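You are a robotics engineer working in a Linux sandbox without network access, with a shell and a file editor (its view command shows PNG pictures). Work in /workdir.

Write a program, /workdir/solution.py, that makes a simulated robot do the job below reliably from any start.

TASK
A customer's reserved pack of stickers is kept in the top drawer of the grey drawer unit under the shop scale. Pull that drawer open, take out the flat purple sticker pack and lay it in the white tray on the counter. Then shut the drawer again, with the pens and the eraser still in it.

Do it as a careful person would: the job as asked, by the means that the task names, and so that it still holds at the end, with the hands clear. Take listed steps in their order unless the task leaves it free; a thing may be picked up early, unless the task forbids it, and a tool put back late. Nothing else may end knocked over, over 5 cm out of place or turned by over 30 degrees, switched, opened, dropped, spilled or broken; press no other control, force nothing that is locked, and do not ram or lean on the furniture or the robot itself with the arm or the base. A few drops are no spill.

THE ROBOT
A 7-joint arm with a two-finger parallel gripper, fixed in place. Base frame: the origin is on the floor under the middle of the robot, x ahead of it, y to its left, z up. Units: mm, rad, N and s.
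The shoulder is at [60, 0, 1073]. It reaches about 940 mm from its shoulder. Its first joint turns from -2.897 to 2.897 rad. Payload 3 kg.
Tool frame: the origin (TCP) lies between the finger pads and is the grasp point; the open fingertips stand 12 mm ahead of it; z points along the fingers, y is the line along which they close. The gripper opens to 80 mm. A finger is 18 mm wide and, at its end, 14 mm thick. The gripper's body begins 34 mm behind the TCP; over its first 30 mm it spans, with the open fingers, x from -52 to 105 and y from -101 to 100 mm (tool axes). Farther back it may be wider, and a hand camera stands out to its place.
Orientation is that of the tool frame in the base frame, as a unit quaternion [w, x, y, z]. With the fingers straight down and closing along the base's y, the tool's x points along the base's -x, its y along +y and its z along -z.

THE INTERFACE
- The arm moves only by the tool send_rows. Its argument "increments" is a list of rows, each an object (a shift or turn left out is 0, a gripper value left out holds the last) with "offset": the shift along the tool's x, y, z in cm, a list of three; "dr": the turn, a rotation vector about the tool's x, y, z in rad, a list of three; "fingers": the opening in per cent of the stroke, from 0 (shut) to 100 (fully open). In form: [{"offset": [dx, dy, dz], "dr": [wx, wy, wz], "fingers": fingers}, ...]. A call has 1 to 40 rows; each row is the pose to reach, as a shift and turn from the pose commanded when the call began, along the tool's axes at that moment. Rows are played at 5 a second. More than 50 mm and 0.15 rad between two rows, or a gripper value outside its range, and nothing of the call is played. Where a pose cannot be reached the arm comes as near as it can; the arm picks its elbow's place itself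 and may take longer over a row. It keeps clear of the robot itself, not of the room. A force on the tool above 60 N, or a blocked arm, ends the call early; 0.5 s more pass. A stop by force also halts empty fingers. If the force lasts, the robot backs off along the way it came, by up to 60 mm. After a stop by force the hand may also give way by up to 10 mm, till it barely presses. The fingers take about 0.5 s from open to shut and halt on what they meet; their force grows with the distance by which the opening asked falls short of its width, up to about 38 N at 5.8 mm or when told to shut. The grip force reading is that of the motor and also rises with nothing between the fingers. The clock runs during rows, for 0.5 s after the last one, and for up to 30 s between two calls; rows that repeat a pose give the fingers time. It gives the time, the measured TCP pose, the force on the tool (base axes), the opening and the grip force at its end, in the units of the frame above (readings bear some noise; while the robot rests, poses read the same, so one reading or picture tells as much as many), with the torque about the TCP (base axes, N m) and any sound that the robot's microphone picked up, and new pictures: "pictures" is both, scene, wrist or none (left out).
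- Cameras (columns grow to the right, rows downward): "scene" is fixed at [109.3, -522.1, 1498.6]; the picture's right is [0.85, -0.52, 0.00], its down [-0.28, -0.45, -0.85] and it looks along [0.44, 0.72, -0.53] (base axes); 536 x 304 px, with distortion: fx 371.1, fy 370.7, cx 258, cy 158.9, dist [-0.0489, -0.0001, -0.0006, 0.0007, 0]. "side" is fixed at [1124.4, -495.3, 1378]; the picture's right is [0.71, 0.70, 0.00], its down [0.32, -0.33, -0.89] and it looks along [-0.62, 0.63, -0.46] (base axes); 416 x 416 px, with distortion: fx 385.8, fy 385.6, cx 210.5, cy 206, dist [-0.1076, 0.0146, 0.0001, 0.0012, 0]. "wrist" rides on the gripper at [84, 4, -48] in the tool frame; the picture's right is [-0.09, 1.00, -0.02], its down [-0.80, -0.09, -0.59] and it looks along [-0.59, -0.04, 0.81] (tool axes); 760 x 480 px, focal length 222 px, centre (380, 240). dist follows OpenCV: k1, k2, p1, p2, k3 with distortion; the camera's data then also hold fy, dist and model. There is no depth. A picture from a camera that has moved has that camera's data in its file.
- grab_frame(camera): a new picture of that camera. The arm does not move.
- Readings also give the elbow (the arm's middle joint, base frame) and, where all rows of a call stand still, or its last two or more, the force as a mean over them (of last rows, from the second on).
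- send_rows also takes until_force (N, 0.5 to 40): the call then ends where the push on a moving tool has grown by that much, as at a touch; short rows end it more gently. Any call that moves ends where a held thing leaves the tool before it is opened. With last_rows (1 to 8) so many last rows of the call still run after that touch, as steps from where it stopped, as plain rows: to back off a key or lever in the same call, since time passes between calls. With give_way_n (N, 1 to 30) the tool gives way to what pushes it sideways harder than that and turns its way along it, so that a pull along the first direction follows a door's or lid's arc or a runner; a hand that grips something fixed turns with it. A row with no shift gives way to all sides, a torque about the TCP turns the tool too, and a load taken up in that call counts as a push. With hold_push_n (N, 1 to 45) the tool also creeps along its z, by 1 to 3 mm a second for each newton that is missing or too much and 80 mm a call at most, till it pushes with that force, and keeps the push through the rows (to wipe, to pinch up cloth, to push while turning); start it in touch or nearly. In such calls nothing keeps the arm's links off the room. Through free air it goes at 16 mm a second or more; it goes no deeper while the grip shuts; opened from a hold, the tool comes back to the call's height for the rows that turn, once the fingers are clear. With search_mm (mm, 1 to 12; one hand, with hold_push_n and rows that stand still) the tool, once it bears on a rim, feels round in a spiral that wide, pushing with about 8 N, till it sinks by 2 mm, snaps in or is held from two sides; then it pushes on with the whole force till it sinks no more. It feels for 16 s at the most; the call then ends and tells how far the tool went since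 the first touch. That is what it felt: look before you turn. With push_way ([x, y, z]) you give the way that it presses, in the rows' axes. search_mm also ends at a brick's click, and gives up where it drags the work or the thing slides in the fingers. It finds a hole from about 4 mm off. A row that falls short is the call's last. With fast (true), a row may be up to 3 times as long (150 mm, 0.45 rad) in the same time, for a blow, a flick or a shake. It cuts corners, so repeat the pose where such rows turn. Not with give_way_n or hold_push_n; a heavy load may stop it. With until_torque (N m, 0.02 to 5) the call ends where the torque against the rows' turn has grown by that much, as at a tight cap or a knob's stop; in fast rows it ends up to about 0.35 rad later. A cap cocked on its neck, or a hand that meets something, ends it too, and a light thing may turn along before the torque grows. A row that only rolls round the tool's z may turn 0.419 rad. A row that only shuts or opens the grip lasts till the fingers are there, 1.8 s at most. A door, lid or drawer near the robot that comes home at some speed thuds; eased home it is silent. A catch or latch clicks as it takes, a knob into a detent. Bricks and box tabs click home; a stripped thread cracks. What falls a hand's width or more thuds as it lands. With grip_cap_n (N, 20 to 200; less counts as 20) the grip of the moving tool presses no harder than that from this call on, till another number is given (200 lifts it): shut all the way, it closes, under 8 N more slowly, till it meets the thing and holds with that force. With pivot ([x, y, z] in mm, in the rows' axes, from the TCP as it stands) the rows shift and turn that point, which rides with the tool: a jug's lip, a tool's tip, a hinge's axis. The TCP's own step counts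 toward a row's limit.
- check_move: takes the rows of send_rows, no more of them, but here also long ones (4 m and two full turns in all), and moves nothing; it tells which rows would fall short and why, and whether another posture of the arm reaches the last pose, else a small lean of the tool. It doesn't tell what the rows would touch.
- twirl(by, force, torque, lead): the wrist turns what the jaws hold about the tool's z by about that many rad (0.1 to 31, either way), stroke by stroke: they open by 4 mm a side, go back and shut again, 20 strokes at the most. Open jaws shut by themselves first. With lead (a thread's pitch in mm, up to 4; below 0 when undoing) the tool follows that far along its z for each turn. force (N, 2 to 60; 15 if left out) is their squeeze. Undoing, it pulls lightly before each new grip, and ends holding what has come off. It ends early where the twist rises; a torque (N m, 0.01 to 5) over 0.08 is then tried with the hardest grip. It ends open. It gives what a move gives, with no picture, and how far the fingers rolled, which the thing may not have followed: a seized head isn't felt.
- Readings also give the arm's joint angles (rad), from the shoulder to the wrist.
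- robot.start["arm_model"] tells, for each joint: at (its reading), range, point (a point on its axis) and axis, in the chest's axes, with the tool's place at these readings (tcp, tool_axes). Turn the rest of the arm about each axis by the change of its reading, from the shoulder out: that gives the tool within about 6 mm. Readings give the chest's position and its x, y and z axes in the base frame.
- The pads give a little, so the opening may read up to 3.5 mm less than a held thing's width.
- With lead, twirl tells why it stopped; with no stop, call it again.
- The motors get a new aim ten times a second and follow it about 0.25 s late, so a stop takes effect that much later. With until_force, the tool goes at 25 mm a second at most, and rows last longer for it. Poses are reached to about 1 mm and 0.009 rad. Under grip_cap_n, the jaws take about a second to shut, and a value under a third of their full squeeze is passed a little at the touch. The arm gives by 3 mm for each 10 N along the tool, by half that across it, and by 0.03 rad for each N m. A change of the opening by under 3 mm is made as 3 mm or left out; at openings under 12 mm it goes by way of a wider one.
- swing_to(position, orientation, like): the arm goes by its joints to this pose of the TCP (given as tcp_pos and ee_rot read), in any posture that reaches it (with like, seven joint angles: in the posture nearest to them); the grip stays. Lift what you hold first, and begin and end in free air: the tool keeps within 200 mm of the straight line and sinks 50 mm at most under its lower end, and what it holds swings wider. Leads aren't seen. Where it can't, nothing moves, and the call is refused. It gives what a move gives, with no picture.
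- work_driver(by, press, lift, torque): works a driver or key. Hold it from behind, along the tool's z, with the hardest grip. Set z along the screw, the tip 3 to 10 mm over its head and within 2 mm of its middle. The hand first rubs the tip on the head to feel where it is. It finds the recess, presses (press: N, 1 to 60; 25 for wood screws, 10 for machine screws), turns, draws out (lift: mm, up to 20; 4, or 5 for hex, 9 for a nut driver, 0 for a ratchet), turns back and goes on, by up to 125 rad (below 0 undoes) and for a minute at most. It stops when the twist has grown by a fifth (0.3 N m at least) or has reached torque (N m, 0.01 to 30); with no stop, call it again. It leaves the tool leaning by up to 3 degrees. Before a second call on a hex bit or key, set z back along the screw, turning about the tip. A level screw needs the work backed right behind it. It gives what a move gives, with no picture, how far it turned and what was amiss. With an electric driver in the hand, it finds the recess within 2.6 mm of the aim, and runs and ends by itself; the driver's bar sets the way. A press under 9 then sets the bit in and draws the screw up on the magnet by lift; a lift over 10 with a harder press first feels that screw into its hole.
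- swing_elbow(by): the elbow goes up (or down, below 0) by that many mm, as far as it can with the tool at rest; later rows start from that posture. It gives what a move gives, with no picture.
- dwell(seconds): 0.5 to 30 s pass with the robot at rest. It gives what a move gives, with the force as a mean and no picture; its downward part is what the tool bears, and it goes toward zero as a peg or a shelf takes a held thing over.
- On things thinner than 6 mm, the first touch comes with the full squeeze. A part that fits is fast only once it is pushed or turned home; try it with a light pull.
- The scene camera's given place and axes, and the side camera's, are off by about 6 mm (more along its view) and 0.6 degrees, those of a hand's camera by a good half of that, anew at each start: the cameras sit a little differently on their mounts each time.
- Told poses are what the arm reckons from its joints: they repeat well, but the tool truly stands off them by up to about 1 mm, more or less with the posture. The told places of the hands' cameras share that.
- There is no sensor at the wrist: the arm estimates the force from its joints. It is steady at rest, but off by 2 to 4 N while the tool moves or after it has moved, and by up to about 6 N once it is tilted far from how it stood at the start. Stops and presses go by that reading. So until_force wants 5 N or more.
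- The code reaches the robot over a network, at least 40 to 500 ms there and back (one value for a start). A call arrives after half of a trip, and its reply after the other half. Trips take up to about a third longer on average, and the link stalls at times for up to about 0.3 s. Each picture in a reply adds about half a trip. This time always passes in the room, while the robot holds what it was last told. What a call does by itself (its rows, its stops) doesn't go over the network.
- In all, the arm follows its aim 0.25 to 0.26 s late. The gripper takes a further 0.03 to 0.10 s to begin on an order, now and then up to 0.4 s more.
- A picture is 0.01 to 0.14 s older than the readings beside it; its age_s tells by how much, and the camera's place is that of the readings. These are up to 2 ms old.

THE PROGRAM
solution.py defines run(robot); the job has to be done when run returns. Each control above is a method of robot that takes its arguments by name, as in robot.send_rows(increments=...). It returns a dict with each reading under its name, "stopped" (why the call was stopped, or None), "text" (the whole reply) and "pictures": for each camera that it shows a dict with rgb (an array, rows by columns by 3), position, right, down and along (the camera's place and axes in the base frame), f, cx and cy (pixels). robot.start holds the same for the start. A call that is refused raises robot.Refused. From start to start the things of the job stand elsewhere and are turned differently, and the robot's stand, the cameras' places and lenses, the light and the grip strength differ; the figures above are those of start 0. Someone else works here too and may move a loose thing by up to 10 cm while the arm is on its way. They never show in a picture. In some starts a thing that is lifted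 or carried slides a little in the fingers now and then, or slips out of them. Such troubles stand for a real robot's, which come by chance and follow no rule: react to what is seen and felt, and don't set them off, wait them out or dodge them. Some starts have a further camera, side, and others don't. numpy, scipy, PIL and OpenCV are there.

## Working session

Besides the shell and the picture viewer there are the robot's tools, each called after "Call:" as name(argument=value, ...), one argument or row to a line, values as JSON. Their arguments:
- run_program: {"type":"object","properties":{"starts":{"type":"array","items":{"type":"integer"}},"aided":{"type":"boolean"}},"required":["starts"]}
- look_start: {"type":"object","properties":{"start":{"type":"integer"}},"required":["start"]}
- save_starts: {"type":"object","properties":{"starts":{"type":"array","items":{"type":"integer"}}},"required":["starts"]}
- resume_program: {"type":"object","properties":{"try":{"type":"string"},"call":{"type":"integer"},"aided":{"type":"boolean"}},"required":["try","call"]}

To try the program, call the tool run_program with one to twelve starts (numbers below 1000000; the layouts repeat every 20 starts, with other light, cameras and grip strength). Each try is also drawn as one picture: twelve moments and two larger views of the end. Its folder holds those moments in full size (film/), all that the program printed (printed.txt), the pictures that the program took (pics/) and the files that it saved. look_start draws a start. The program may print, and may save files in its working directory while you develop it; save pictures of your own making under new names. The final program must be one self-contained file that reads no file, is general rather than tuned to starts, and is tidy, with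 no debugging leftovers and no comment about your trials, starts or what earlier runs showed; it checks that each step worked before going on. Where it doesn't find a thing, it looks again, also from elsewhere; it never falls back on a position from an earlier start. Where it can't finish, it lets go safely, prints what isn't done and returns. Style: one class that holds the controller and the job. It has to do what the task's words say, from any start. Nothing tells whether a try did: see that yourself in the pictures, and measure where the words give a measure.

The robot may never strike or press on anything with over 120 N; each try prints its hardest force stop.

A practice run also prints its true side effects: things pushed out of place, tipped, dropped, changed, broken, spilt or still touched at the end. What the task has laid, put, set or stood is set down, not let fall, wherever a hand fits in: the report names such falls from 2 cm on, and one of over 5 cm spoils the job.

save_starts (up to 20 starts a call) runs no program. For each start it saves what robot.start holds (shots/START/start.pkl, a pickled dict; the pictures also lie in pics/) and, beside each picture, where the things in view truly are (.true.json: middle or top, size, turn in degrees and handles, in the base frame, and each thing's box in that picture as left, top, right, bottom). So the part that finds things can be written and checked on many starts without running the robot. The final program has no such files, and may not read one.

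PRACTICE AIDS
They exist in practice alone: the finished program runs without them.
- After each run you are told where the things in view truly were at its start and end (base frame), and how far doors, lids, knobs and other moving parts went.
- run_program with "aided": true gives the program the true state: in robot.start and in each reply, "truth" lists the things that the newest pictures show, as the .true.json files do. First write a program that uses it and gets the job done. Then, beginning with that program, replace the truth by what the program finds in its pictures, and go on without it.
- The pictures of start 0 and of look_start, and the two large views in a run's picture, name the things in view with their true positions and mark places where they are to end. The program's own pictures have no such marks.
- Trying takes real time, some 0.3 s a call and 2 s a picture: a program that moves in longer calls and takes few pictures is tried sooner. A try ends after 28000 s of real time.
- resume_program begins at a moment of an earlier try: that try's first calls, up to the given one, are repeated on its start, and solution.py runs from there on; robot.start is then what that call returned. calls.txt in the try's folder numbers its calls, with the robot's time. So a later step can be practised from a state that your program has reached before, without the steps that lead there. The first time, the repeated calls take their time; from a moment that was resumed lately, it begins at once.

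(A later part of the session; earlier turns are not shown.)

View /workdir/v/p.png

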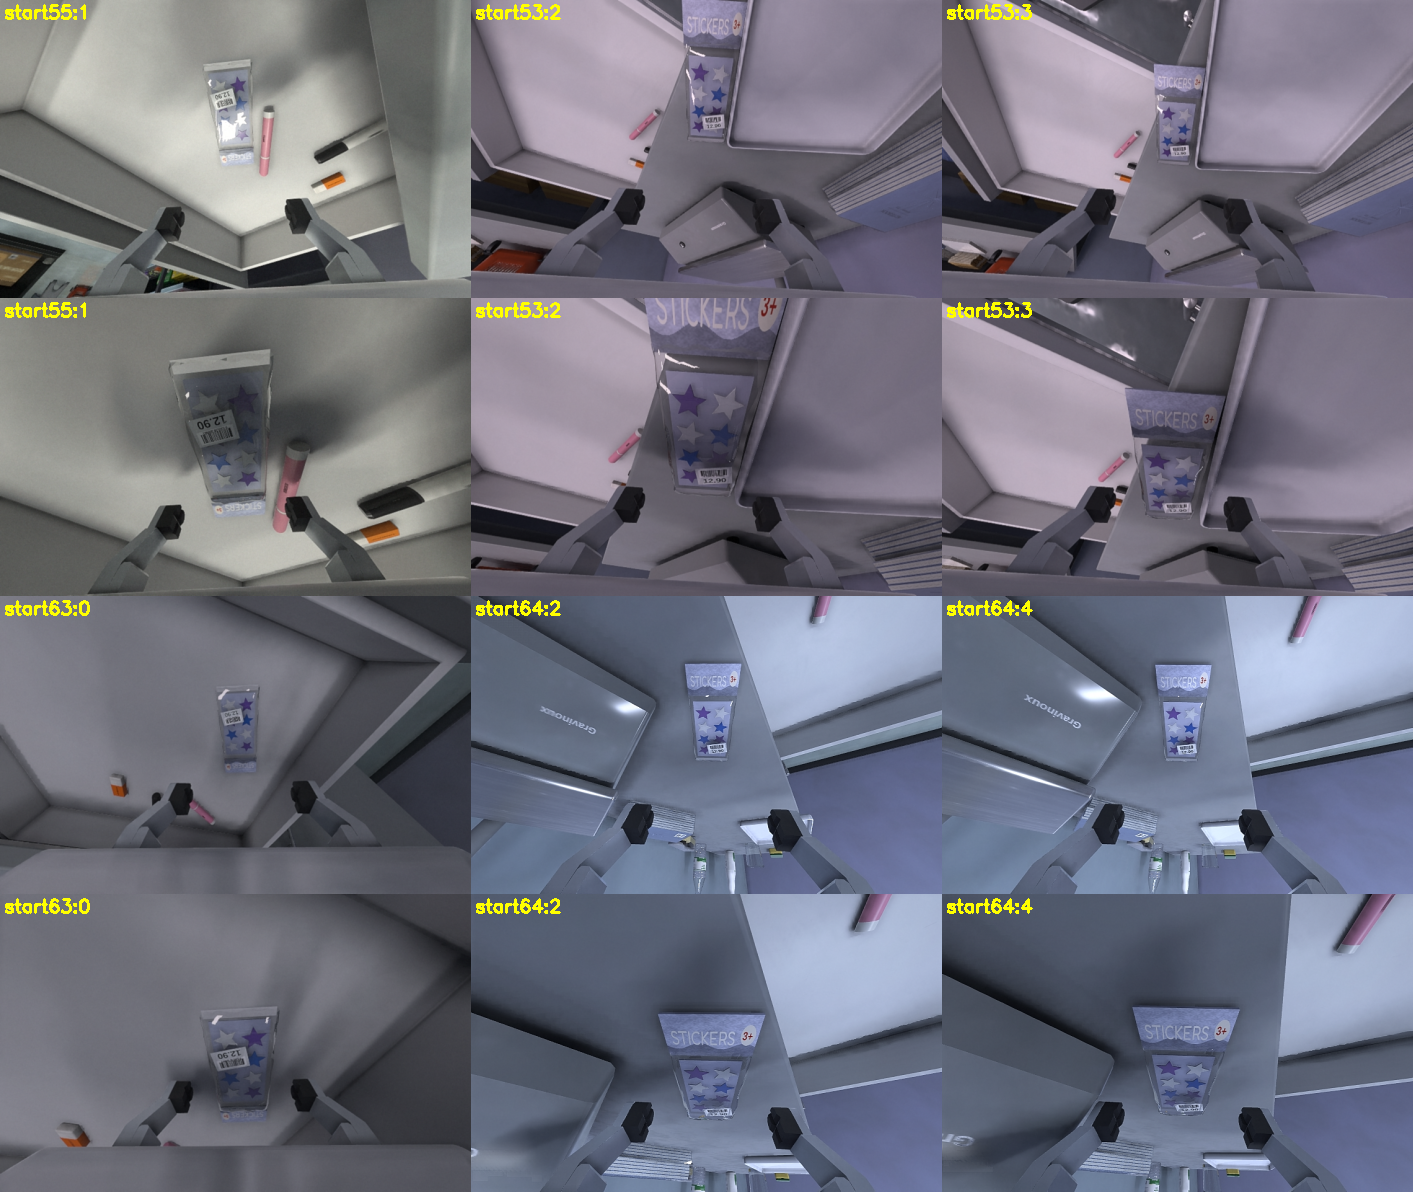

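```bash
cd /workdir && wc -l core.py && sed -n 1,420p core.py
```

```text
1128 core.py
"""Open the top drawer, move the sticker pack to the white tray, and shut the drawer.

Lengths are in mm, angles in rad, forces in N. A "spot" is [x, y, z, heading] in the base
frame. The "unit frame" has its origin in the middle of the top handle when that drawer is
shut; its axes point out of the unit, along its front, and up.
"""

import itertools

import cv2
import numpy as np
from scipy.spatial.transform import Rotation

UP = np.array([0.0, 0.0, 1.0])
DISC = cv2.getStructuringElement(cv2.MORPH_ELLIPSE, (11, 11))

# The robot. Boxes are (low corner, high corner).
FINGERTIP = 12.0
PAD_FACE, PAD_DEPTH, PAD_END = 9.0, 9.5, 8.5   # the black pads, as the hand camera sees them
WRIST_BACK, WRIST_ASIDE = 207.0, 88.0          # from the TCP to the wrist's centre
WRIST_NEAR, WRIST_FAR = 245.0, 703.0           # its comfortable distance from the shoulder
TWIST_LOW, TWIST_HIGH = -1.65, 3.2             # the hand's heading less its bearing
STAND_PLATE = ((-208, -138, 680), (155, 218, 742))
ROBOT_FOOT = ((-95, -95, 742), (60, 95, 890))
CAMERA_MAST = ((-195, 140, 742), (-135, 200, 1700))

# The drawer unit and the counter, in the unit frame.
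BAR_THICK, GLINT_HEIGHT = 12.0, 3.0
PANEL_OUT, PANEL_IN, PANEL_HALF, PANEL_TOP = -38.0, -56.0, 298.0, 69.0
BOX_FRONT, BOX_HALF, BOX_TOP, BOX_FLOOR = -69.0, 250.0, 42.0, -36.0
COUNTER_EDGE, COUNTER_UNDER, COUNTER_TOP = -7.0, 70.0, 104.0
FULL_PULL = 445.0
HANDLE_HEIGHTS = np.arange(730.0, 871.0, 5.0)  # where a counter's top handle is sought

# The loose things.
PACK_HALF, PACK_THICK = np.array([80.0, 30.0]), 14.0
TRAY_HALF, TRAY_FLOOR_HALF, TRAY_RIM = np.array([150.0, 113.0]), np.array([142.0, 105.0]), 18.0

STAND_OFF = 45.0     # from a hold on the drawer to free air
HOVER = 130.0        # height of the TCP over the pack's bed for a close look


def rotation(vector):
    return Rotation.from_rotvec(vector).as_matrix()


def rotvec(matrix):
    return Rotation.from_matrix(matrix).as_rotvec()


def length(vector):
    return np.linalg.norm(vector, axis=-1)


def level(heading):
    """The level unit vector with that heading."""
    return np.stack([np.cos(heading), np.sin(heading), np.zeros_like(heading)], axis=-1)


def heading_of(vector):
    return np.arctan2(vector[..., 1], vector[..., 0])


def downward(heading, tilt=0.0):
    """Tool axes with the fingers down and leaning to the heading, where the camera looks."""
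    ahead, tilt = level(heading), np.asarray(tilt)[..., None]
    y = np.cross(UP, ahead)
    z = ahead * np.sin(tilt) - UP * np.cos(tilt)
    return np.stack([np.cross(y, z), y, z], axis=-1)


def grid(*axes):
    return np.stack(np.meshgrid(*axes, indexing="ij"), axis=-1).reshape(-1, len(axes)) * 1.0


def ticks(low, high, step):
    return np.linspace(low, high, int(np.ceil(abs(high - low) / step)) + 1)


def rings(half, offsets, step):
    """Points along the sides of a rectangle, once for each offset outward."""
    long, wide = [ticks(8 - size, size - 8, step) for size in half]
    points = []
    for a, b in np.add.outer(offsets, half):
        points += [grid(long * min(1, a / half[0]), [-b, b]), grid([-a, a], wide * min(1, b / half[1]))]
    return np.vstack(points)


def box_edges(low, high, step=22.0):
    """Points along the edges of a box."""
    points = grid(*[ticks(a, b, step) for a, b in zip(low, high)])
    return points[(np.isclose(points, low) | np.isclose(points, high)).sum(axis=1) >= 2]


def box_gap(points, boxes):
    """Each point's distance to the nearest box, below zero inside one."""
    gap = np.full(points.shape[:-1], np.inf)
    for low, high in boxes:
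        beyond = np.maximum(np.asarray(low) - points, points - np.asarray(high))
        gap = np.minimum(gap, length(np.maximum(beyond, 0)) + np.minimum(beyond.max(-1), 0))
    return gap


def laid_out(spots, points):
    """Where points of a flat pattern come to lie at each spot."""
    ahead = level(spots[:, 3])[:, None]
    return spots[:, None, :3] + points[:, :1] * ahead + points[:, 1:] * np.cross(UP, ahead)


def seen_from(spot, points):
    """Points in the level axes of a spot."""
    ahead = level(spot[3])
    return (points - spot[:3]) @ np.column_stack([ahead, np.cross(UP, ahead)])


def around(spot, step=10):
    """Spots at every heading within a hand's width of a spot."""
    shifts, turns = ticks(-130, 130, step), 120 // step
    return spot + grid(shifts, shifts, [0], np.arange(-turns, turns) * np.pi / 2 / turns)


def pack_rings(offsets):
    """Rings round the pack's two purple parts: the sheet of stickers and the header card."""
    return np.vstack([rings((54, 24.5), offsets, 5) - (18, 0),
                      rings((17.5, 30), offsets, 5) + (62.5, 0)])


# A pattern: (picture layer, points where it is high, their partners where it is low, contrast).
BAR = ("glint", grid(np.r_[-96:0:8, 8:97:8], [0]), grid(np.r_[-104:-140:-3, 137:101:-3], [0]), 0.9)
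PACK_ROUGH = ("purple", rings(PACK_HALF, [-16], 24), rings(PACK_HALF, [12], 24), 0.1)
PACK = ("purple", pack_rings([-2.5, -4.5]), pack_rings([2.5, 4.5]), 0.06)
TRAY_ROUGH = ("light", rings(TRAY_HALF, [-20, -45], 40), rings(TRAY_HALF, [14, 22], 40), 0.2)
TRAY = ("light", rings(TRAY_HALF, [-4, -8, -16, -30], 16), rings(TRAY_HALF, [4, 7, 10, 16], 16), 0.15)
RIM = ("glint", rings(TRAY_HALF, [-1], 10), rings(TRAY_HALF, [-22], 10), 0.05)


class StickerJob:
    """The robot's controller and the job."""

    def __init__(self, robot):
        self.robot = robot
        self.random = np.random.default_rng(0)
        model = robot.start["arm_model"]
        chest = np.array(robot.start["chest position"])
        self.joint_zero = np.array(model["at"])
        self.joint_low, self.joint_high = np.array(model["range"]).T
        self.joint_points = np.array(model["point"]) + chest
        self.joint_axes = np.array(model["axis"]) / length(np.array(model["axis"]))[:, None]
        self.tcp_zero = np.array(model["tcp"]) + chest
        self.tool_zero = np.array(model["tool_axes"]).T
        self.shoulder = self.joint_points[0]
        self.read(robot.start)

        self.lens = (robot.start["pictures"]["wrist"]["position"] - self.tcp) @ self.tool
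        self.lens_readings = []
        self.hand = np.vstack([box_edges((-24, -101, -130), (24, 101, -34)),
                               box_edges((-56, -22, -90), (-34, 22, -42)),
                               box_edges(self.lens + (0, -22, -30), self.lens + (22, 22, 12))])

        self.home = None        # origin of the unit frame
        self.axes = None        # its axes, as rows
        self.opening = 0.0      # how far the drawer stands out
        self.tray = None        # spot of the tray's rim
        self.holding = None     # "drawer", "pack" or None
        self.decoys = []        # where a close look did not show the pack after all
        self.misses = []        # where the fingers did not get down beside the pack

    # ------------------------------------------------------------------ the arm's model

    def forward(self, joints):
        """TCPs, tool axes, joint points and joint axes for many sets of joint angles."""
        turn = np.tile(np.eye(3), (len(joints), 1, 1))
        shift = np.zeros((len(joints), 3))
        points, axes = [], []
        for point, axis, angle in zip(self.joint_points, self.joint_axes,
                                      (joints - self.joint_zero).T):
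            points.append(turn @ point + shift)
            axes.append(turn @ axis)
            turn = turn @ rotation(np.outer(angle, axis))
            shift = points[-1] - turn @ point
        return (turn @ self.tcp_zero + shift, turn @ self.tool_zero,
                np.stack(points, axis=1), np.stack(axes, axis=1))

    def inverse(self, tcp, tool, joints, steps=8, ease=0):
        """Bend postures to a pose, easing off the joint limits for the first steps.

        Gives the postures and which of them reach the pose.
        """
        for step in range(steps):
            now, turned, points, axes = self.forward(joints)
            miss = np.hstack([(tcp - now) / 300, rotvec(tool @ turned.mT)])[..., None]
            jacobian = np.dstack([np.cross(axes, now[:, None] - points) / 300, axes]).mT
            back = jacobian.mT @ np.linalg.inv(jacobian @ jacobian.mT + 1e-3 * np.eye(6))
            wish = (np.exp((self.joint_low - joints) / 0.25)
                    - np.exp((joints - self.joint_high) / 0.25))[..., None] * 0.2 * (step < ease)
            change = (wish + back @ (miss - jacobian @ wish))[..., 0]
            change /= np.maximum(1, np.abs(change).max(axis=1, keepdims=True) / 0.3)
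            joints = np.clip(joints + change, self.joint_low, self.joint_high)
        return joints, length(miss[..., 0]) < 0.005

    def slack(self, joints):
        """How far each joint is from its nearer limit."""
        return np.minimum(joints - self.joint_low, self.joint_high - joints)

    def postures(self, tcp, tool):
        """Elbow-up postures that reach a pose, the most comfortable first."""
        bearing = heading_of(tcp - WRIST_BACK * tool[:, 2] - self.shoulder)
        seeds = [[bearing - 0.7 * lean, 0.3, lean, 2.0, roll, 1.0, twist] for lean, roll, twist
                 in itertools.product((-0.6, -0.3, 0, 0.3, 0.6), (-2, 0, 2), (-2.6, -0.8, 1.0))]
        joints, reached = self.inverse(tcp, tool, np.array(seeds), steps=36, ease=26)
        joints = joints[reached & (np.abs(joints[:, 2]) < 1.2) & (joints[:, 3] > 0.55)]
        strain = np.exp(-self.slack(joints) / 0.2).sum(axis=1) + 0.5 * joints[:, 2] ** 2
        return joints[np.argsort(strain + (joints[:, 5] < 0.1))]

    def attitude(self):
        """The heading and tilt of the downward hand."""
        ahead = np.cross(self.tool[:, 1], UP)
        return heading_of(ahead), np.arcsin(self.tool[:, 2] @ ahead)

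    def twist(self, tcp, heading):
        """A downward hand's heading less its bearing, within the turn that the wrist has."""
        low = (TWIST_LOW + TWIST_HIGH) / 2 - np.pi
        return (heading - heading_of(tcp - self.shoulder) - low) % (2 * np.pi) + low

    def within_reach(self, tcp, heading, tilt, rise):
        """Which downward poses are comfortable, also when lifted by rise."""
        z = downward(heading, tilt)[..., 2]
        twist = self.twist(tcp, heading)
        good = (twist > TWIST_LOW) & (twist < TWIST_HIGH)
        for height in (0, rise):
            span = tcp + height * UP - WRIST_BACK * z - self.shoulder
            along = (span * z).sum(axis=-1)
            wrist = np.hypot(length(np.cross(span, z)) - WRIST_ASIDE, along)
            good &= (wrist > WRIST_NEAR) & (wrist < WRIST_FAR)
        return good

    # ------------------------------------------------------------------ the room's model

    def to_unit(self, points):
        return (points - self.home) @ self.axes.T

    def from_unit(self, points):
        return self.home + np.asarray(points) @ self.axes

    def furniture(self, opening):
        """The counter and the drawer, as boxes in the unit frame."""
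        front = opening + PANEL_IN
        return [((-700, -1600, COUNTER_UNDER), (COUNTER_EDGE, 1600, COUNTER_TOP + TRAY_RIM)),
                ((-700, -1600, -900), (8, 1600, -100)),
                ((-700, -1600, -900), (8, -PANEL_HALF - 20, COUNTER_UNDER)),
                ((opening + PANEL_OUT, -102, -6), (opening + 6, 102, 6)),
                ((front, -PANEL_HALF, -72), (opening + PANEL_OUT, PANEL_HALF, PANEL_TOP)),
                ((opening + BOX_FRONT, -BOX_HALF, -60), (front, BOX_HALF, BOX_TOP)),
                ((-700, BOX_HALF, -60), (front, PANEL_HALF, BOX_TOP)),
                ((-700, -PANEL_HALF, -60), (front, -BOX_HALF, BOX_TOP)),
                ((-700, -BOX_HALF, -60), (front, BOX_HALF, BOX_FLOOR + 16))]

    def hand_gap(self, tcp, tool, opening):
        """The least distance from the hand's body to the furniture, for many poses."""
        points = self.to_unit(tcp[:, None] + self.hand @ tool.mT)
        return box_gap(points, self.furniture(opening)).min(axis=1)

    def arm_gaps(self, joints):
        """The arm's least distances to the robot itself and to the room, for many postures."""
        tcp, tool, points, axes = self.forward(joints)
        elbow, wrist, forearm = points[:, 3], points[:, 5], axes[:, 4]
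        balls = [(points[:, 2] - 120 * axes[:, 2], 65), (elbow - 55 * axes[:, 3], 65),
                 (elbow + 55 * axes[:, 3], 65), (wrist - 270 * forearm, 65),
                 (wrist - 130 * forearm + 65 * axes[:, 5], 50), (wrist + 75 * axes[:, 5], 55),
                 (wrist, 55)] + [(tcp - back * tool[..., 2], 50) for back in (140, 190, 240)]
        fingers = np.vstack([grid([-9, 9], [-1, 1], [z]) * (1, self.width / 2 + out, 1)
                             for out, z in ((0, FINGERTIP), (14, FINGERTIP), (0, -10), (26, -20))])
        skin = tcp[:, None] + np.vstack([self.hand, fingers]) @ tool.mT
        body = np.hstack([np.stack([centre for centre, _ in balls], axis=1), skin])
        radius = np.r_[[size for _, size in balls], np.zeros(skin.shape[1])]

        outer = body[:, 4:] - self.shoulder
        column = np.hypot(length(outer[..., :2]), np.maximum(outer[..., 2], 0)) - 80
        trunk = np.minimum(column, length(outer) - 135) - radius[4:]
        stand = box_gap(body, (STAND_PLATE, ROBOT_FOOT, CAMERA_MAST)) - radius
        if self.home is None:
            room = body[..., 2] - (HANDLE_HEIGHTS[-1] + 150)
        else:
            goods = [((-700, -1600, 0), (-60, 1600, 220)), ((-700, -1600, 0), (-390, 1600, 540))]
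            room = box_gap(self.to_unit(body), self.furniture(self.opening) + goods)
        return np.minimum(trunk.min(axis=1), stand.min(axis=1)), (room - radius).min(axis=1)

    def climb(self, score, best, spread, rounds=12, tries=150):
        """Improve a guess by ever smaller random steps; gives it and its score."""
        for number in range(rounds):
            guesses = best + self.random.normal(size=(tries, len(best))) * spread * 0.75 ** number
            guesses[0] = best
            scores = score(guesses)
            best = guesses[scores.argmax()]
        return best, scores.max()

    def route(self, goal):
        """Postures that lead to the goal clear of everything, or None."""
        ends = np.array([self.joints, goal])
        need = min(35.0, np.min(self.arm_gaps(ends)) - 4)
        share = np.linspace(0, 1, 15)[1:, None]

        def corners(vias):
            vias = np.clip(vias.reshape(-1, 2, 7), self.joint_low + 0.08, self.joint_high - 0.08)
            both = np.broadcast_to(ends, vias.shape)
            return np.hstack([both[:, :1], vias, both[:, 1:]])

        def shortfall(vias):
            path = corners(vias)
            dense = path[:, :-1, None] + np.diff(path, axis=1)[:, :, None] * share
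            gap = np.minimum(*self.arm_gaps(dense.reshape(-1, 7)))
            return np.maximum(need - gap, 0).reshape(len(path), -1)

        def merit(vias):
            way = length(np.diff(corners(vias), axis=1) * (2, 2, 2, 2, 1, 1, 0.5)).sum(axis=1)
            return -way - 0.2 * shortfall(vias).sum(axis=1)

        vias = np.linspace(*ends, 4)[1:3].ravel()
        if not shortfall(vias).any():
            return [goal]
        for spread in (0.25, 0.4, 0.6):
            vias, _ = self.climb(merit, vias, spread, rounds=6, tries=30)
            if shortfall(vias).max() < 2:
                return list(corners(vias)[0, 1:])
        return None

    # ------------------------------------------------------------------ moving

    def read(self, reply):
        """Keep a reply's readings; tells whether the call was stopped early."""
        self.tcp = np.array(reply["tcp_pos"])
        self.tool = Rotation.from_quat(np.roll(reply["ee_rot"], -1)).as_matrix()
        self.joints = np.array(reply["joint angles"])
        self.width = reply["width"]
        return bool(reply["stopped"])

    def follow(self, poses, width=None, **options):
        """Play poses as rows; tells whether a call was stopped early."""
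        grip = {} if width is None else {"fingers": width / 0.8}
        for first in range(0, len(poses), 40):
            rows = [{"offset": ((tcp - self.tcp) @ self.tool / 10).tolist(),
                     "dr": rotvec(self.tool.T @ tool).tolist(), **grip}
                    for tcp, tool in poses[first:first + 40]]
            if self.read(self.robot.send_rows(increments=rows, **options)):
                return True
        return False

    def glide(self, tcp, tool=None, step=5.0, **options):
        """Move in a straight line; tells whether the move was stopped early."""
        turn = rotvec((self.tool if tool is None else tool) @ self.tool.T)
        count = int(max(length(tcp - self.tcp) / step, length(turn) / 0.1)) + 1
        return self.follow([(self.tcp + (tcp - self.tcp) * part, rotation(turn * part) @ self.tool)
                            for part in np.arange(1, count + 1) / count], **options)

    def set_fingers(self, width, **options):
        self.follow([(self.tcp, self.tool)] * 3, width, **options)

    def swing(self, goal):
        """Go straight in joint space, in pieces short enough for the tool to keep its line."""
        tcps, tools, _, _ = self.forward(np.linspace(self.joints, goal, 9))
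        bow = length(tcps - np.linspace(tcps[0], tcps[-1], 9)).max()
        if bow > 80 or tcps[:, 2].min() < min(tcps[0, 2], tcps[-1, 2]) - 20:
            return self.swing((self.joints + goal) / 2) and self.swing(goal)
        orientation = np.roll(Rotation.from_matrix(tools[-1]).as_quat(), 1)
        try:
            stopped = self.read(self.robot.swing_to(
                position=tcps[-1].tolist(), orientation=orientation.tolist(), like=goal.tolist()))
        except self.robot.Refused:
            return False
        if stopped:
            raise RuntimeError("the arm met something on its way")
        return length(self.tcp - tcps[-1]) < 8 and np.abs(self.joints - goal).max() < 0.5

    def travel(self, postures):
        """Go through free air to the first of the postures that can be reached."""
        if len(postures):
            for goal in postures[np.minimum(*self.arm_gaps(postures)) > 8][:4]:
                route = self.route(goal)
                if route and all(self.swing(corner) for corner in route):
                    return True
        return False

    def rise_to(self, height):
        """Lift the tool to a height, drawing it in where the arm is stretched."""
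        if self.tcp[2] < height - 2:
            span = (self.tcp - self.shoulder) * (1, 1, 0)
            inward = span * min(0.0, 740 / length(span) - 1)
            self.glide(np.r_[self.tcp[:2], height] + inward, step=20)

    # ------------------------------------------------------------------ seeing

    def snap(self):
        """A hand-camera picture as layers of logarithms, blank where the hand hides the room."""
        shot = dict(self.robot.grab_frame(camera="wrist")["pictures"]["wrist"])
        shot.update(tcp=self.tcp, tool=self.tool,
                    axes=np.array([shot["right"], shot["down"], shot["along"]]))
        rgb = shot["rgb"].astype(np.float32)
        shot["light"] = np.log(cv2.GaussianBlur(rgb.mean(axis=2), (0, 0), 0.8) + 8)
        if self.width > 75:
            self.calibrate(shot)
        red, green, blue = np.log(cv2.GaussianBlur(rgb, (0, 0), 1.2) + 5).transpose(2, 0, 1)
        shot["purple"] = blue - (red + green) / 2
        shot["red"] = red - green
        shot["glint"] = cv2.morphologyEx(shot["light"], cv2.MORPH_TOPHAT, DISC)

        rays = self.rays(shot, np.dstack(np.indices(rgb.shape[:2])[::-1])) @ self.tool
        beside = self.lens + rays * self.lens[0] / np.maximum(-rays[..., :1], 1e-3)
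        outside = np.abs(beside[..., 1]) - self.width / 2
        hidden = (beside[..., 2] < -25) | (
            (beside[..., 2] < 19) & (outside > -8) & (outside < 32 - 0.6 * beside[..., 2]))
        if self.holding == "pack":
            below = self.lens + rays * (5 - self.lens[2]) / np.maximum(rays[..., 2:], 1e-3)
            hidden |= np.abs(below[..., 1]) < PACK_HALF[1] + 10
        for layer in ("light", "purple", "red", "glint"):
            shot[layer][hidden] = np.nan
        return shot

    def calibrate(self, shot):
        """Correct the camera's place on the hand by where it sees the open finger pads."""
        ys, zs = np.arange(-64, 64.1, 0.25), np.arange(-6, 20.1, 0.25)
```

```bash
cd /workdir && sed -n 420,800p core.py
```

```text
        ys, zs = np.arange(-64, 64.1, 0.25), np.arange(-6, 20.1, 0.25)
        face = self.tcp + grid([PAD_FACE], ys, zs) @ self.tool.T
        view = self.sample(shot, "light", face.reshape(len(ys), len(zs), 3))
        seam = self.width / 2 + PAD_DEPTH
        across = np.gradient(view[:, np.abs(zs - 1) < 3].mean(axis=1))
        left, right = [ys[np.argmax(side * across * (np.abs(ys - side * seam) < 8))]
                       for side in (-1, 1)]
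        on_pads = (np.abs(ys - left - 4) < 2) | (np.abs(ys - right + 4) < 2)
        end = zs[np.argmax(np.gradient(view[on_pads].mean(axis=0)) * (zs > 1))]
        seen = np.array([PAD_FACE, (left + right) / 2, end])
        lens = (PAD_FACE, 0, PAD_END) - (seen - self.lens) * 2 * seam / (right - left)
        if length(lens - self.lens) < 14:
            self.lens_readings.append(lens)
            self.lens = np.median(self.lens_readings, axis=0)

    def eye(self, shot):
        return shot["tcp"] + shot["tool"] @ self.lens

    @staticmethod
    def rays(shot, pixels):
        flat = (pixels - (shot["cx"], shot["cy"])) / shot["f"]
        return flat @ shot["axes"][:2] + shot["axes"][2]

    def sample(self, shot, layer, points):
        """A layer's values at rows of points in the room; NaN where they are out of sight."""
        view = ((points - self.eye(shot)) @ shot["axes"].T).astype(np.float32)
        scale = shot["f"] / np.maximum(view[..., 2], 1)
        return cv2.remap(shot[layer], view[..., 0] * scale + shot["cx"],
                         view[..., 1] * scale + shot["cy"], cv2.INTER_LINEAR,
                         borderMode=cv2.BORDER_CONSTANT, borderValue=np.nan)

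    def match(self, shots, pattern, spots, least=0.7):
        """How well a pattern fits at each spot, up to 1; least is the share to be in sight."""
        layer, high, low, contrast = pattern
        scores = []
        for first in range(0, len(spots), 8000):
            points = laid_out(spots[first:first + 8000], np.vstack([high, low]))
            steps = np.hstack([np.subtract(*np.hsplit(self.sample(shot, layer, points), 2))
                               for shot in shots])
            count = np.maximum(np.isfinite(steps).sum(axis=1), least * steps.shape[1])
            scores.append(np.nansum(np.clip(steps / contrast, -1, 1), axis=1) / count)
        return np.concatenate(scores)

    def peaks(self, shots, pattern, spots, count, least=0.7):
        """The few separate spots, among many, where a pattern fits best."""
        scores = self.match(shots, pattern, spots, least)
        found = []
        for _ in range(count):
            found.append(spots[scores.argmax()])
            scores[length(spots[:, :3] - found[-1][:3]) < 50] = -1
        return found

    def refine(self, shots, pattern, guesses, spread, least=0.7):
        """A pattern's best spot near each guess, with its score, the best first."""
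        fits = [self.climb(lambda spots: self.match(shots, pattern, spots, least), guess, spread)
                for guess in guesses]
        return sorted(fits, key=lambda fit: -fit[1])

    def look(self, eye, target, heading):
        """A list of one picture of the target from the eye's place; empty if out of reach."""
        sight = target - eye
        tool = downward(heading, np.arctan2(sight @ level(heading), -sight[2]) - 0.42)
        reached = self.travel(self.postures(eye - tool @ self.lens, tool))
        return [self.snap()] if reached else []

    def look_down(self, target, height, aside=0.0):
        """Look at a target from above, or from as near to that as the arm gets."""
        span = (target - self.shoulder) * (1, 1, 0)
        bearing = heading_of(span) + aside
        reach = np.clip(length(span) - 50, 340, 600)
        for radius in ticks(reach, 440, 55):
            eye = self.shoulder + level(bearing) * radius
            shots = self.look(np.r_[eye[:2], target[2] + height], target, bearing)
            if shots:
                return shots
        return []

    # ------------------------------------------------------------------ finding the things

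    def glints(self, shot):
        """Spots of handle bars that would explain the bright streaks of a picture."""
        mask = cv2.dilate((shot["glint"] > 0.22).astype(np.uint8), np.ones((3, 3)))
        eye, spots = self.eye(shot), [np.empty((0, 4))]
        for contour in cv2.findContours(mask, cv2.RETR_LIST, cv2.CHAIN_APPROX_NONE)[0]:
            pixels = contour[:, 0] * 1.0
            if len(pixels) < 40:
                continue
            middle = pixels.mean(axis=0)
            way = np.linalg.svd(pixels - middle, full_matrices=False)[2][0]
            run = (pixels - middle) @ way
            rays = self.rays(shot, middle + np.outer([run.min(), run.max()], way))
            if rays[:, 2].max() < -0.1:
                ends = eye + rays / rays[:, 2:] * (HANDLE_HEIGHTS - eye[2])[:, None, None]
                bar = ends[:, 1] - ends[:, 0]
                spots.append(np.c_[ends.mean(axis=1), heading_of(bar)][abs(length(bar) - 190) < 80])
        return np.vstack(spots)

    def handles_below(self, shots, top):
        """The two clearest bars under a handle: how far each is set back, and its score."""
        out = np.cross(level(top[3]), UP)
        steps = grid(ticks(-16, 220, 3), ticks(110, 470, 3))
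        spots = top - np.c_[steps[:, :1] * out + steps[:, 1:] * UP, np.zeros(len(steps))]
        scores = self.match(shots, BAR, spots)
        first = scores.argmax()
        apart = np.abs(steps - steps[first])
        second = np.where((apart[:, 0] < 20) & (apart[:, 1] > 90), scores, -1).argmax()
        return steps[[first, second], 0], scores[[first, second]]

    def top_handle(self, shots):
        """The spot of the uppermost of a stack of handles, or None."""
        seeds = np.vstack([self.glints(shot) for shot in shots])
        seeds = seeds[length(seeds[:, :3] - self.shoulder) < 1100]
        if not len(seeds):
            return None
        best, best_score = None, 0.0
        guesses = self.peaks(shots, BAR, seeds, 4)
        for spot, score in self.refine(shots, BAR, guesses, (10, 10, 8, 0.04)):
            if np.cross(level(spot[3]), UP) @ (self.shoulder - spot[:3]) < 0:
                spot[3] += np.pi
            if score > 0.35:
                below = self.handles_below(shots, spot)[1]
                if below.mean() > 0.2 and score + below.sum() > best_score:
                    best, best_score = spot, score + below.sum()
        return best

    def place_unit(self, shots, handle):
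        """Set the unit frame by the top handle and by the shut drawers below it."""
        side = level(handle[3])
        self.axes = np.array([np.cross(side, UP), side, UP])
        self.opening = max(0.0, self.handles_below(shots, handle)[0].mean())
        self.home = handle[:3] - self.axes[0] * self.opening - UP * GLINT_HEIGHT

    def find_unit(self):
        """Look round for the stack of drawer handles, then measure the top one from close by."""
        self.rise_to(self.shoulder[2] + 120)
        first = heading_of(self.tcp - self.shoulder)
        sense = -1 if first > 0 else 1
        shots, handle = [], None
        for number, turn in enumerate((0, 0.5, 1.0, 1.5, 2.0, -0.5, -1.0, -1.5, 0.25, 0.75, -0.25)):
            bearing = first + sense * turn
            eye = self.shoulder + level(bearing) * 330 + UP * (150 if number % 2 else 280)
            shots += self.look(eye, eye + level(bearing) * 300 - UP * 480, bearing)
            if len(shots) >= 3:
                handle = self.top_handle(shots[-3:])
                if handle is not None:
                    break
        else:
            raise RuntimeError("the drawer unit was not found")
        self.place_unit(shots[-3:], handle)

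        away = -np.sign(self.to_unit(self.shoulder)[1])
        close = []
        for out, aside, up in ((100, 0, 330), (170, 40, 240), (220, 20, 150), (140, 90, 300),
                               (200, -70, 200), (190, 130, 170), (250, -130, 160), (170, -140, 270)):
            eye = self.from_unit([self.opening + out, away * aside, up])
            close += self.look(eye, handle[:3] - 40 * UP, heading_of(-self.axes[0]))
            if len(close) >= 3:
                spot = self.top_handle(close)
                if spot is not None:
                    self.place_unit(close, spot)
                    return shots[-3:] + close[:1]
        raise RuntimeError("the top handle was not seen from close by")

    def update_opening(self, shots, spread):
        """Read off the handle how far the drawer stands out; tells whether it was seen."""
        openings = ticks(max(self.opening - spread, -10), self.opening + spread, 1)
        spots = np.c_[self.from_unit(grid(openings, [0], [GLINT_HEIGHT])),
                      np.full(len(openings), heading_of(self.axes[1]))]
        scores = self.match(shots, BAR, spots)
        seen = scores.max() > 0.35
        if seen and abs(openings[scores.argmax()] - self.opening) > 6:
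            self.opening = openings[scores.argmax()]
        return seen

    def spots_over(self, outs, sides, height, step, turns):
        """Spots all over a level patch of the unit frame that the arm could get near."""
        places = grid(ticks(*outs, step), ticks(*sides, step), [height], np.arange(turns))
        spots = np.c_[self.from_unit(places[:, :3]), places[:, 3] * np.pi / turns]
        return spots[length(spots[:, :3] - self.shoulder) < 1100]

    def plan_view(self, shot):
        """A picture as if taken straight down onto the tray.

        The shade inside the rim is filled in, and the glint along the rim is widened.
        """
        height = self.eye(shot)[2] - self.home[2] - COUNTER_TOP - TRAY_RIM
        steps = np.arange(-400, 401) * 2.5
        points = self.eye(shot) + grid(steps, steps, [-height]).reshape(len(steps), len(steps), 3)
        view = dict(shot, f=float(height / 2.5), cx=400, cy=400,
                    axes=np.array([[0, 1, 0], [1, 0, 0], [0, 0, -1]]))
        for layer, operation, kernel in (("light", cv2.MORPH_CLOSE, DISC),
                                         ("glint", cv2.MORPH_DILATE, np.ones((5, 5)))):
            flat = self.sample(shot, layer, points)
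            view[layer] = cv2.morphologyEx(np.nan_to_num(flat), operation, kernel)
            view[layer][np.isnan(flat)] = np.nan
        return view

    def tray_in(self, shots):
        """Likely spots of the tray on the counter, the best first."""
        spots = self.spots_over((-400, -30), (-1100, 1100), COUNTER_TOP + TRAY_RIM, 18, 18)
        fits = []
        for view in map(self.plan_view, shots):
            guesses = self.peaks([view], TRAY_ROUGH, spots, 2)
            fits += self.refine([view], TRAY, guesses, (10, 10, 0, 0.08))[:1]
        return [spot for spot, score in sorted(fits, key=lambda fit: -fit[1]) if score > 0.55]

    def refit_tray(self, shots, guess):
        """Find the tray within a hand's width of a guess; tells whether it is there."""
        if not shots:
            return False
        views = [self.plan_view(shot) for shot in shots]
        guesses = self.peaks(views, TRAY_ROUGH, around(guess), 3)
        spot, score = self.refine(views, TRAY, guesses, (8, 8, 0, 0.06))[0]
        if score > 0.75:
            self.tray = spot
        return score > 0.75

    def find_tray(self, shots):
        """Pick the tray out of the pictures at hand, or of new ones, and confirm it from above."""
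        near = self.to_unit(self.shoulder)[1]
        for aside in (None, 0, -300, 300, -600, 600):
            if aside is not None:
                shots = self.look_down(self.from_unit([-150, near + aside, COUNTER_TOP]), 380)
            for guess in self.tray_in(shots)[:2]:
                if self.refit_tray(self.look_down(guess[:3], 320), guess):
                    return
        raise RuntimeError("the tray was not found")

    def pack_in(self, shots, spots, decoys=()):
        """The pack's likeliest spot near the given ones, heading to its header, and its score."""
        if not shots or not len(spots):
            return None, 0.0
        steps = grid(ticks(-48, 48, 3), ticks(-9, 9, 3), ticks(-0.15, 0.15, 0.05), [0, np.pi])
        guesses = []
        for rough in self.peaks(shots, PACK_ROUGH, spots, 4):
            near = np.c_[laid_out(rough[None], steps[:, :2])[0], rough[3] + steps[:, 2:].sum(axis=1)]
            guesses += self.peaks(shots, PACK, near, 1)
        fits = [(spot, score - 0.08 * sum(length(spot[:3] - decoy) < 60 for decoy in decoys))
                for spot, score in self.refine(shots, PACK, guesses, (2, 2, 0, 0.03))]
        return max(fits, key=lambda fit: fit[1])

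    def drawer_spots(self):
        return self.spots_over((max(self.opening - 520, -160), self.opening + BOX_FRONT - 25),
                               (25 - BOX_HALF, BOX_HALF - 25), BOX_FLOOR + PACK_THICK / 2, 10, 18)

    def counter_spots(self):
        """Spots on the counter between the drawer and the far side of the tray."""
        side = self.to_unit(self.tray[:3])[1]
        return self.spots_over((-350, COUNTER_EDGE), (0, side + 250 * np.sign(side)),
                               COUNTER_TOP + PACK_THICK / 2 + 2, 10, 18)

    def find_pack(self):
        """Look for the pack in the drawer and on the counter, from several sides if need be."""
        middle = self.from_unit([(self.opening + BOX_FRONT) / 2, 0, BOX_FLOOR])
        halfway = (self.from_unit([-60, 0, COUNTER_TOP]) + self.tray[:3]) / 2
        views = [(middle, 380, self.drawer_spots), (halfway, 320, self.counter_spots),
                 (self.tray[:3], 320, self.counter_spots)]
        best, best_score = None, 0.4
        for aside, (target, height, spots) in itertools.product((0.0, -0.25, 0.25), views):
            shots = self.look_down(target, height, aside)
            if shots:
                self.update_opening(shots, 60)
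            spot, score = self.pack_in(shots, spots(), self.decoys)
            if score > 0.58:
                return spot
            if score > best_score:
                best, best_score = spot, score
        return best

    # ------------------------------------------------------------------ the drawer

    def holds(self, part):
        """Poses for holding the shut drawer by its "handle" or by the top of its "panel"."""
        out = self.axes[0]
        if part == "panel":
            return [(self.from_unit([(PANEL_OUT + PANEL_IN) / 2, side, PANEL_TOP - 6]),
                     downward(heading_of(sense * self.axes[1])))
                    for side in (0, 160, -160) for sense in (-1, 1)]
        z = -out * np.cos(0.24) - UP * np.sin(0.24)
        tool = np.column_stack([-self.axes[1], np.cross(self.axes[1], z), z])
        return [(self.from_unit([0, side, 0]) + 2 * z, tool) for side in (0, 52, -52)]

    def free_travel(self):
        """How far the drawer can come out before it nears the robot's stand."""
        plate = self.to_unit(box_edges(*STAND_PLATE, step=5))
        ahead = plate[np.abs(plate[:, 1]) < PANEL_HALF + 22, 0]
        return min(FULL_PULL, ahead.min(initial=np.inf) - PANEL_OUT - 25)

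    def plan_slide(self, part, goal):
        """The hold that takes the drawer nearest to the goal: (opening reached, pose, postures)."""
        best = (self.opening, None, None)
        best_merit = -np.inf
        need = 0.1 if goal > self.opening else 0.05    # pull only as far as is easy to undo
        for tcp, tool in self.holds(part):
            back = -STAND_OFF * tool[:, 2]
            starts = self.postures(tcp + self.axes[0] * self.opening + back, tool)
            if not len(starts):
                continue

            def bend(joints, place):
                joints, reached = self.inverse(place, tool, joints, steps=6)
                ease = np.minimum(self.slack(joints).min(axis=1), self.arm_gaps(joints)[0] / 200)
                return joints, np.where(reached & (joints[:, 3] > 0.7), ease, 0)

            joints, ease = bend(starts, tcp + self.axes[0] * self.opening + back)
            reached, comfort = np.full(len(starts), self.opening), np.zeros(len(starts))
            for opening in ticks(self.opening, goal, 15):
                joints, ease_here = bend(joints, tcp + self.axes[0] * opening)
                ease = np.minimum(ease, ease_here)
                leaving = np.minimum(ease, bend(joints, tcp + self.axes[0] * opening + back)[1])
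                reached[leaving > need] = opening
                comfort[leaving > need] = leaving[leaving > need]
            merit = (-np.abs(reached - goal) + 60 * np.minimum(comfort, 0.4)
                     - 20 * np.abs(starts[:, 2]) - 60 * (starts[:, 5] < 0.1))
            first = merit.argmax()
            if comfort[first] > 0 and merit[first] > best_merit + 3:
                order = np.argsort(-merit)
                best = (reached[first], (tcp, tool), starts[order[reached[order] == reached[first]]])
                best_merit = merit[first]
        return best

    def take_hold(self, part, pose, postures):
        """Close the fingers on the handle or the panel; tells whether it is between them."""
        tcp, tool = pose
        self.set_fingers(50)
        if not self.travel(postures):
            raise RuntimeError(f"the drawer's {part} is out of reach")
        self.holding = "drawer"
        self.glide(tcp + self.axes[0] * self.opening, tool, until_force=10)
        self.set_fingers(0, grip_cap_n=200, give_way_n=4)
        thickness = BAR_THICK if part == "handle" else PANEL_OUT - PANEL_IN
        return abs(self.width - thickness) < 4

    def shift_drawer(self, goal, force):
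        """Slide the held drawer along its runners; tells whether it was stopped on the way."""
        stopped = False
        for opening in ticks(self.opening, goal, 190)[1:]:
            before = self.tcp
            stopped = self.glide(self.tcp + self.axes[0] * (opening - self.opening),
                                 until_force=force, give_way_n=8)
            self.opening += (self.tcp - before) @ self.axes[0]
            if stopped:
                break
        return stopped

    def let_go(self):
        """Free the hand of whatever it holds and back it off."""
        if self.holding == "drawer":
            self.set_fingers(50)
            self.glide(self.tcp - STAND_OFF * self.tool[:, 2], step=10)
        self.set_fingers(80)
        if self.holding == "pack":
            self.lift_clear()
        self.holding = None

    def recheck_drawer(self):
        """Look where the drawer stands; tells whether its handle was seen."""
        for aside in (0.0, -0.2, 0.2):
            shots = self.look_down(self.from_unit([self.opening + 40, 0, 0]), 380, aside)
            if shots and self.update_opening(shots, 150):
                return True
        return False

    def slide_drawer(self, part, goal):
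        """Slide the drawer towards an opening, as far as the arm can take it by that part."""
        for _ in range(3):
            reach, pose, postures = self.plan_slide(part, goal)
            if pose is None or (abs(reach - self.opening) < 10 and reach != goal):
                return False
            held = self.take_hold(part, pose, postures)
            if held:
                if part == "handle":
                    self.home[2] += self.tcp[2] - pose[0][2]
                grip, start = self.width, self.tcp
                self.shift_drawer(max(reach, min(20.0, self.opening)), 40)
                if reach == 0:
                    self.push_home()
                held = abs(self.width - grip) < 3
                if held and reach > 0:
                    self.align_unit(self.tcp - start)
            self.let_go()
```

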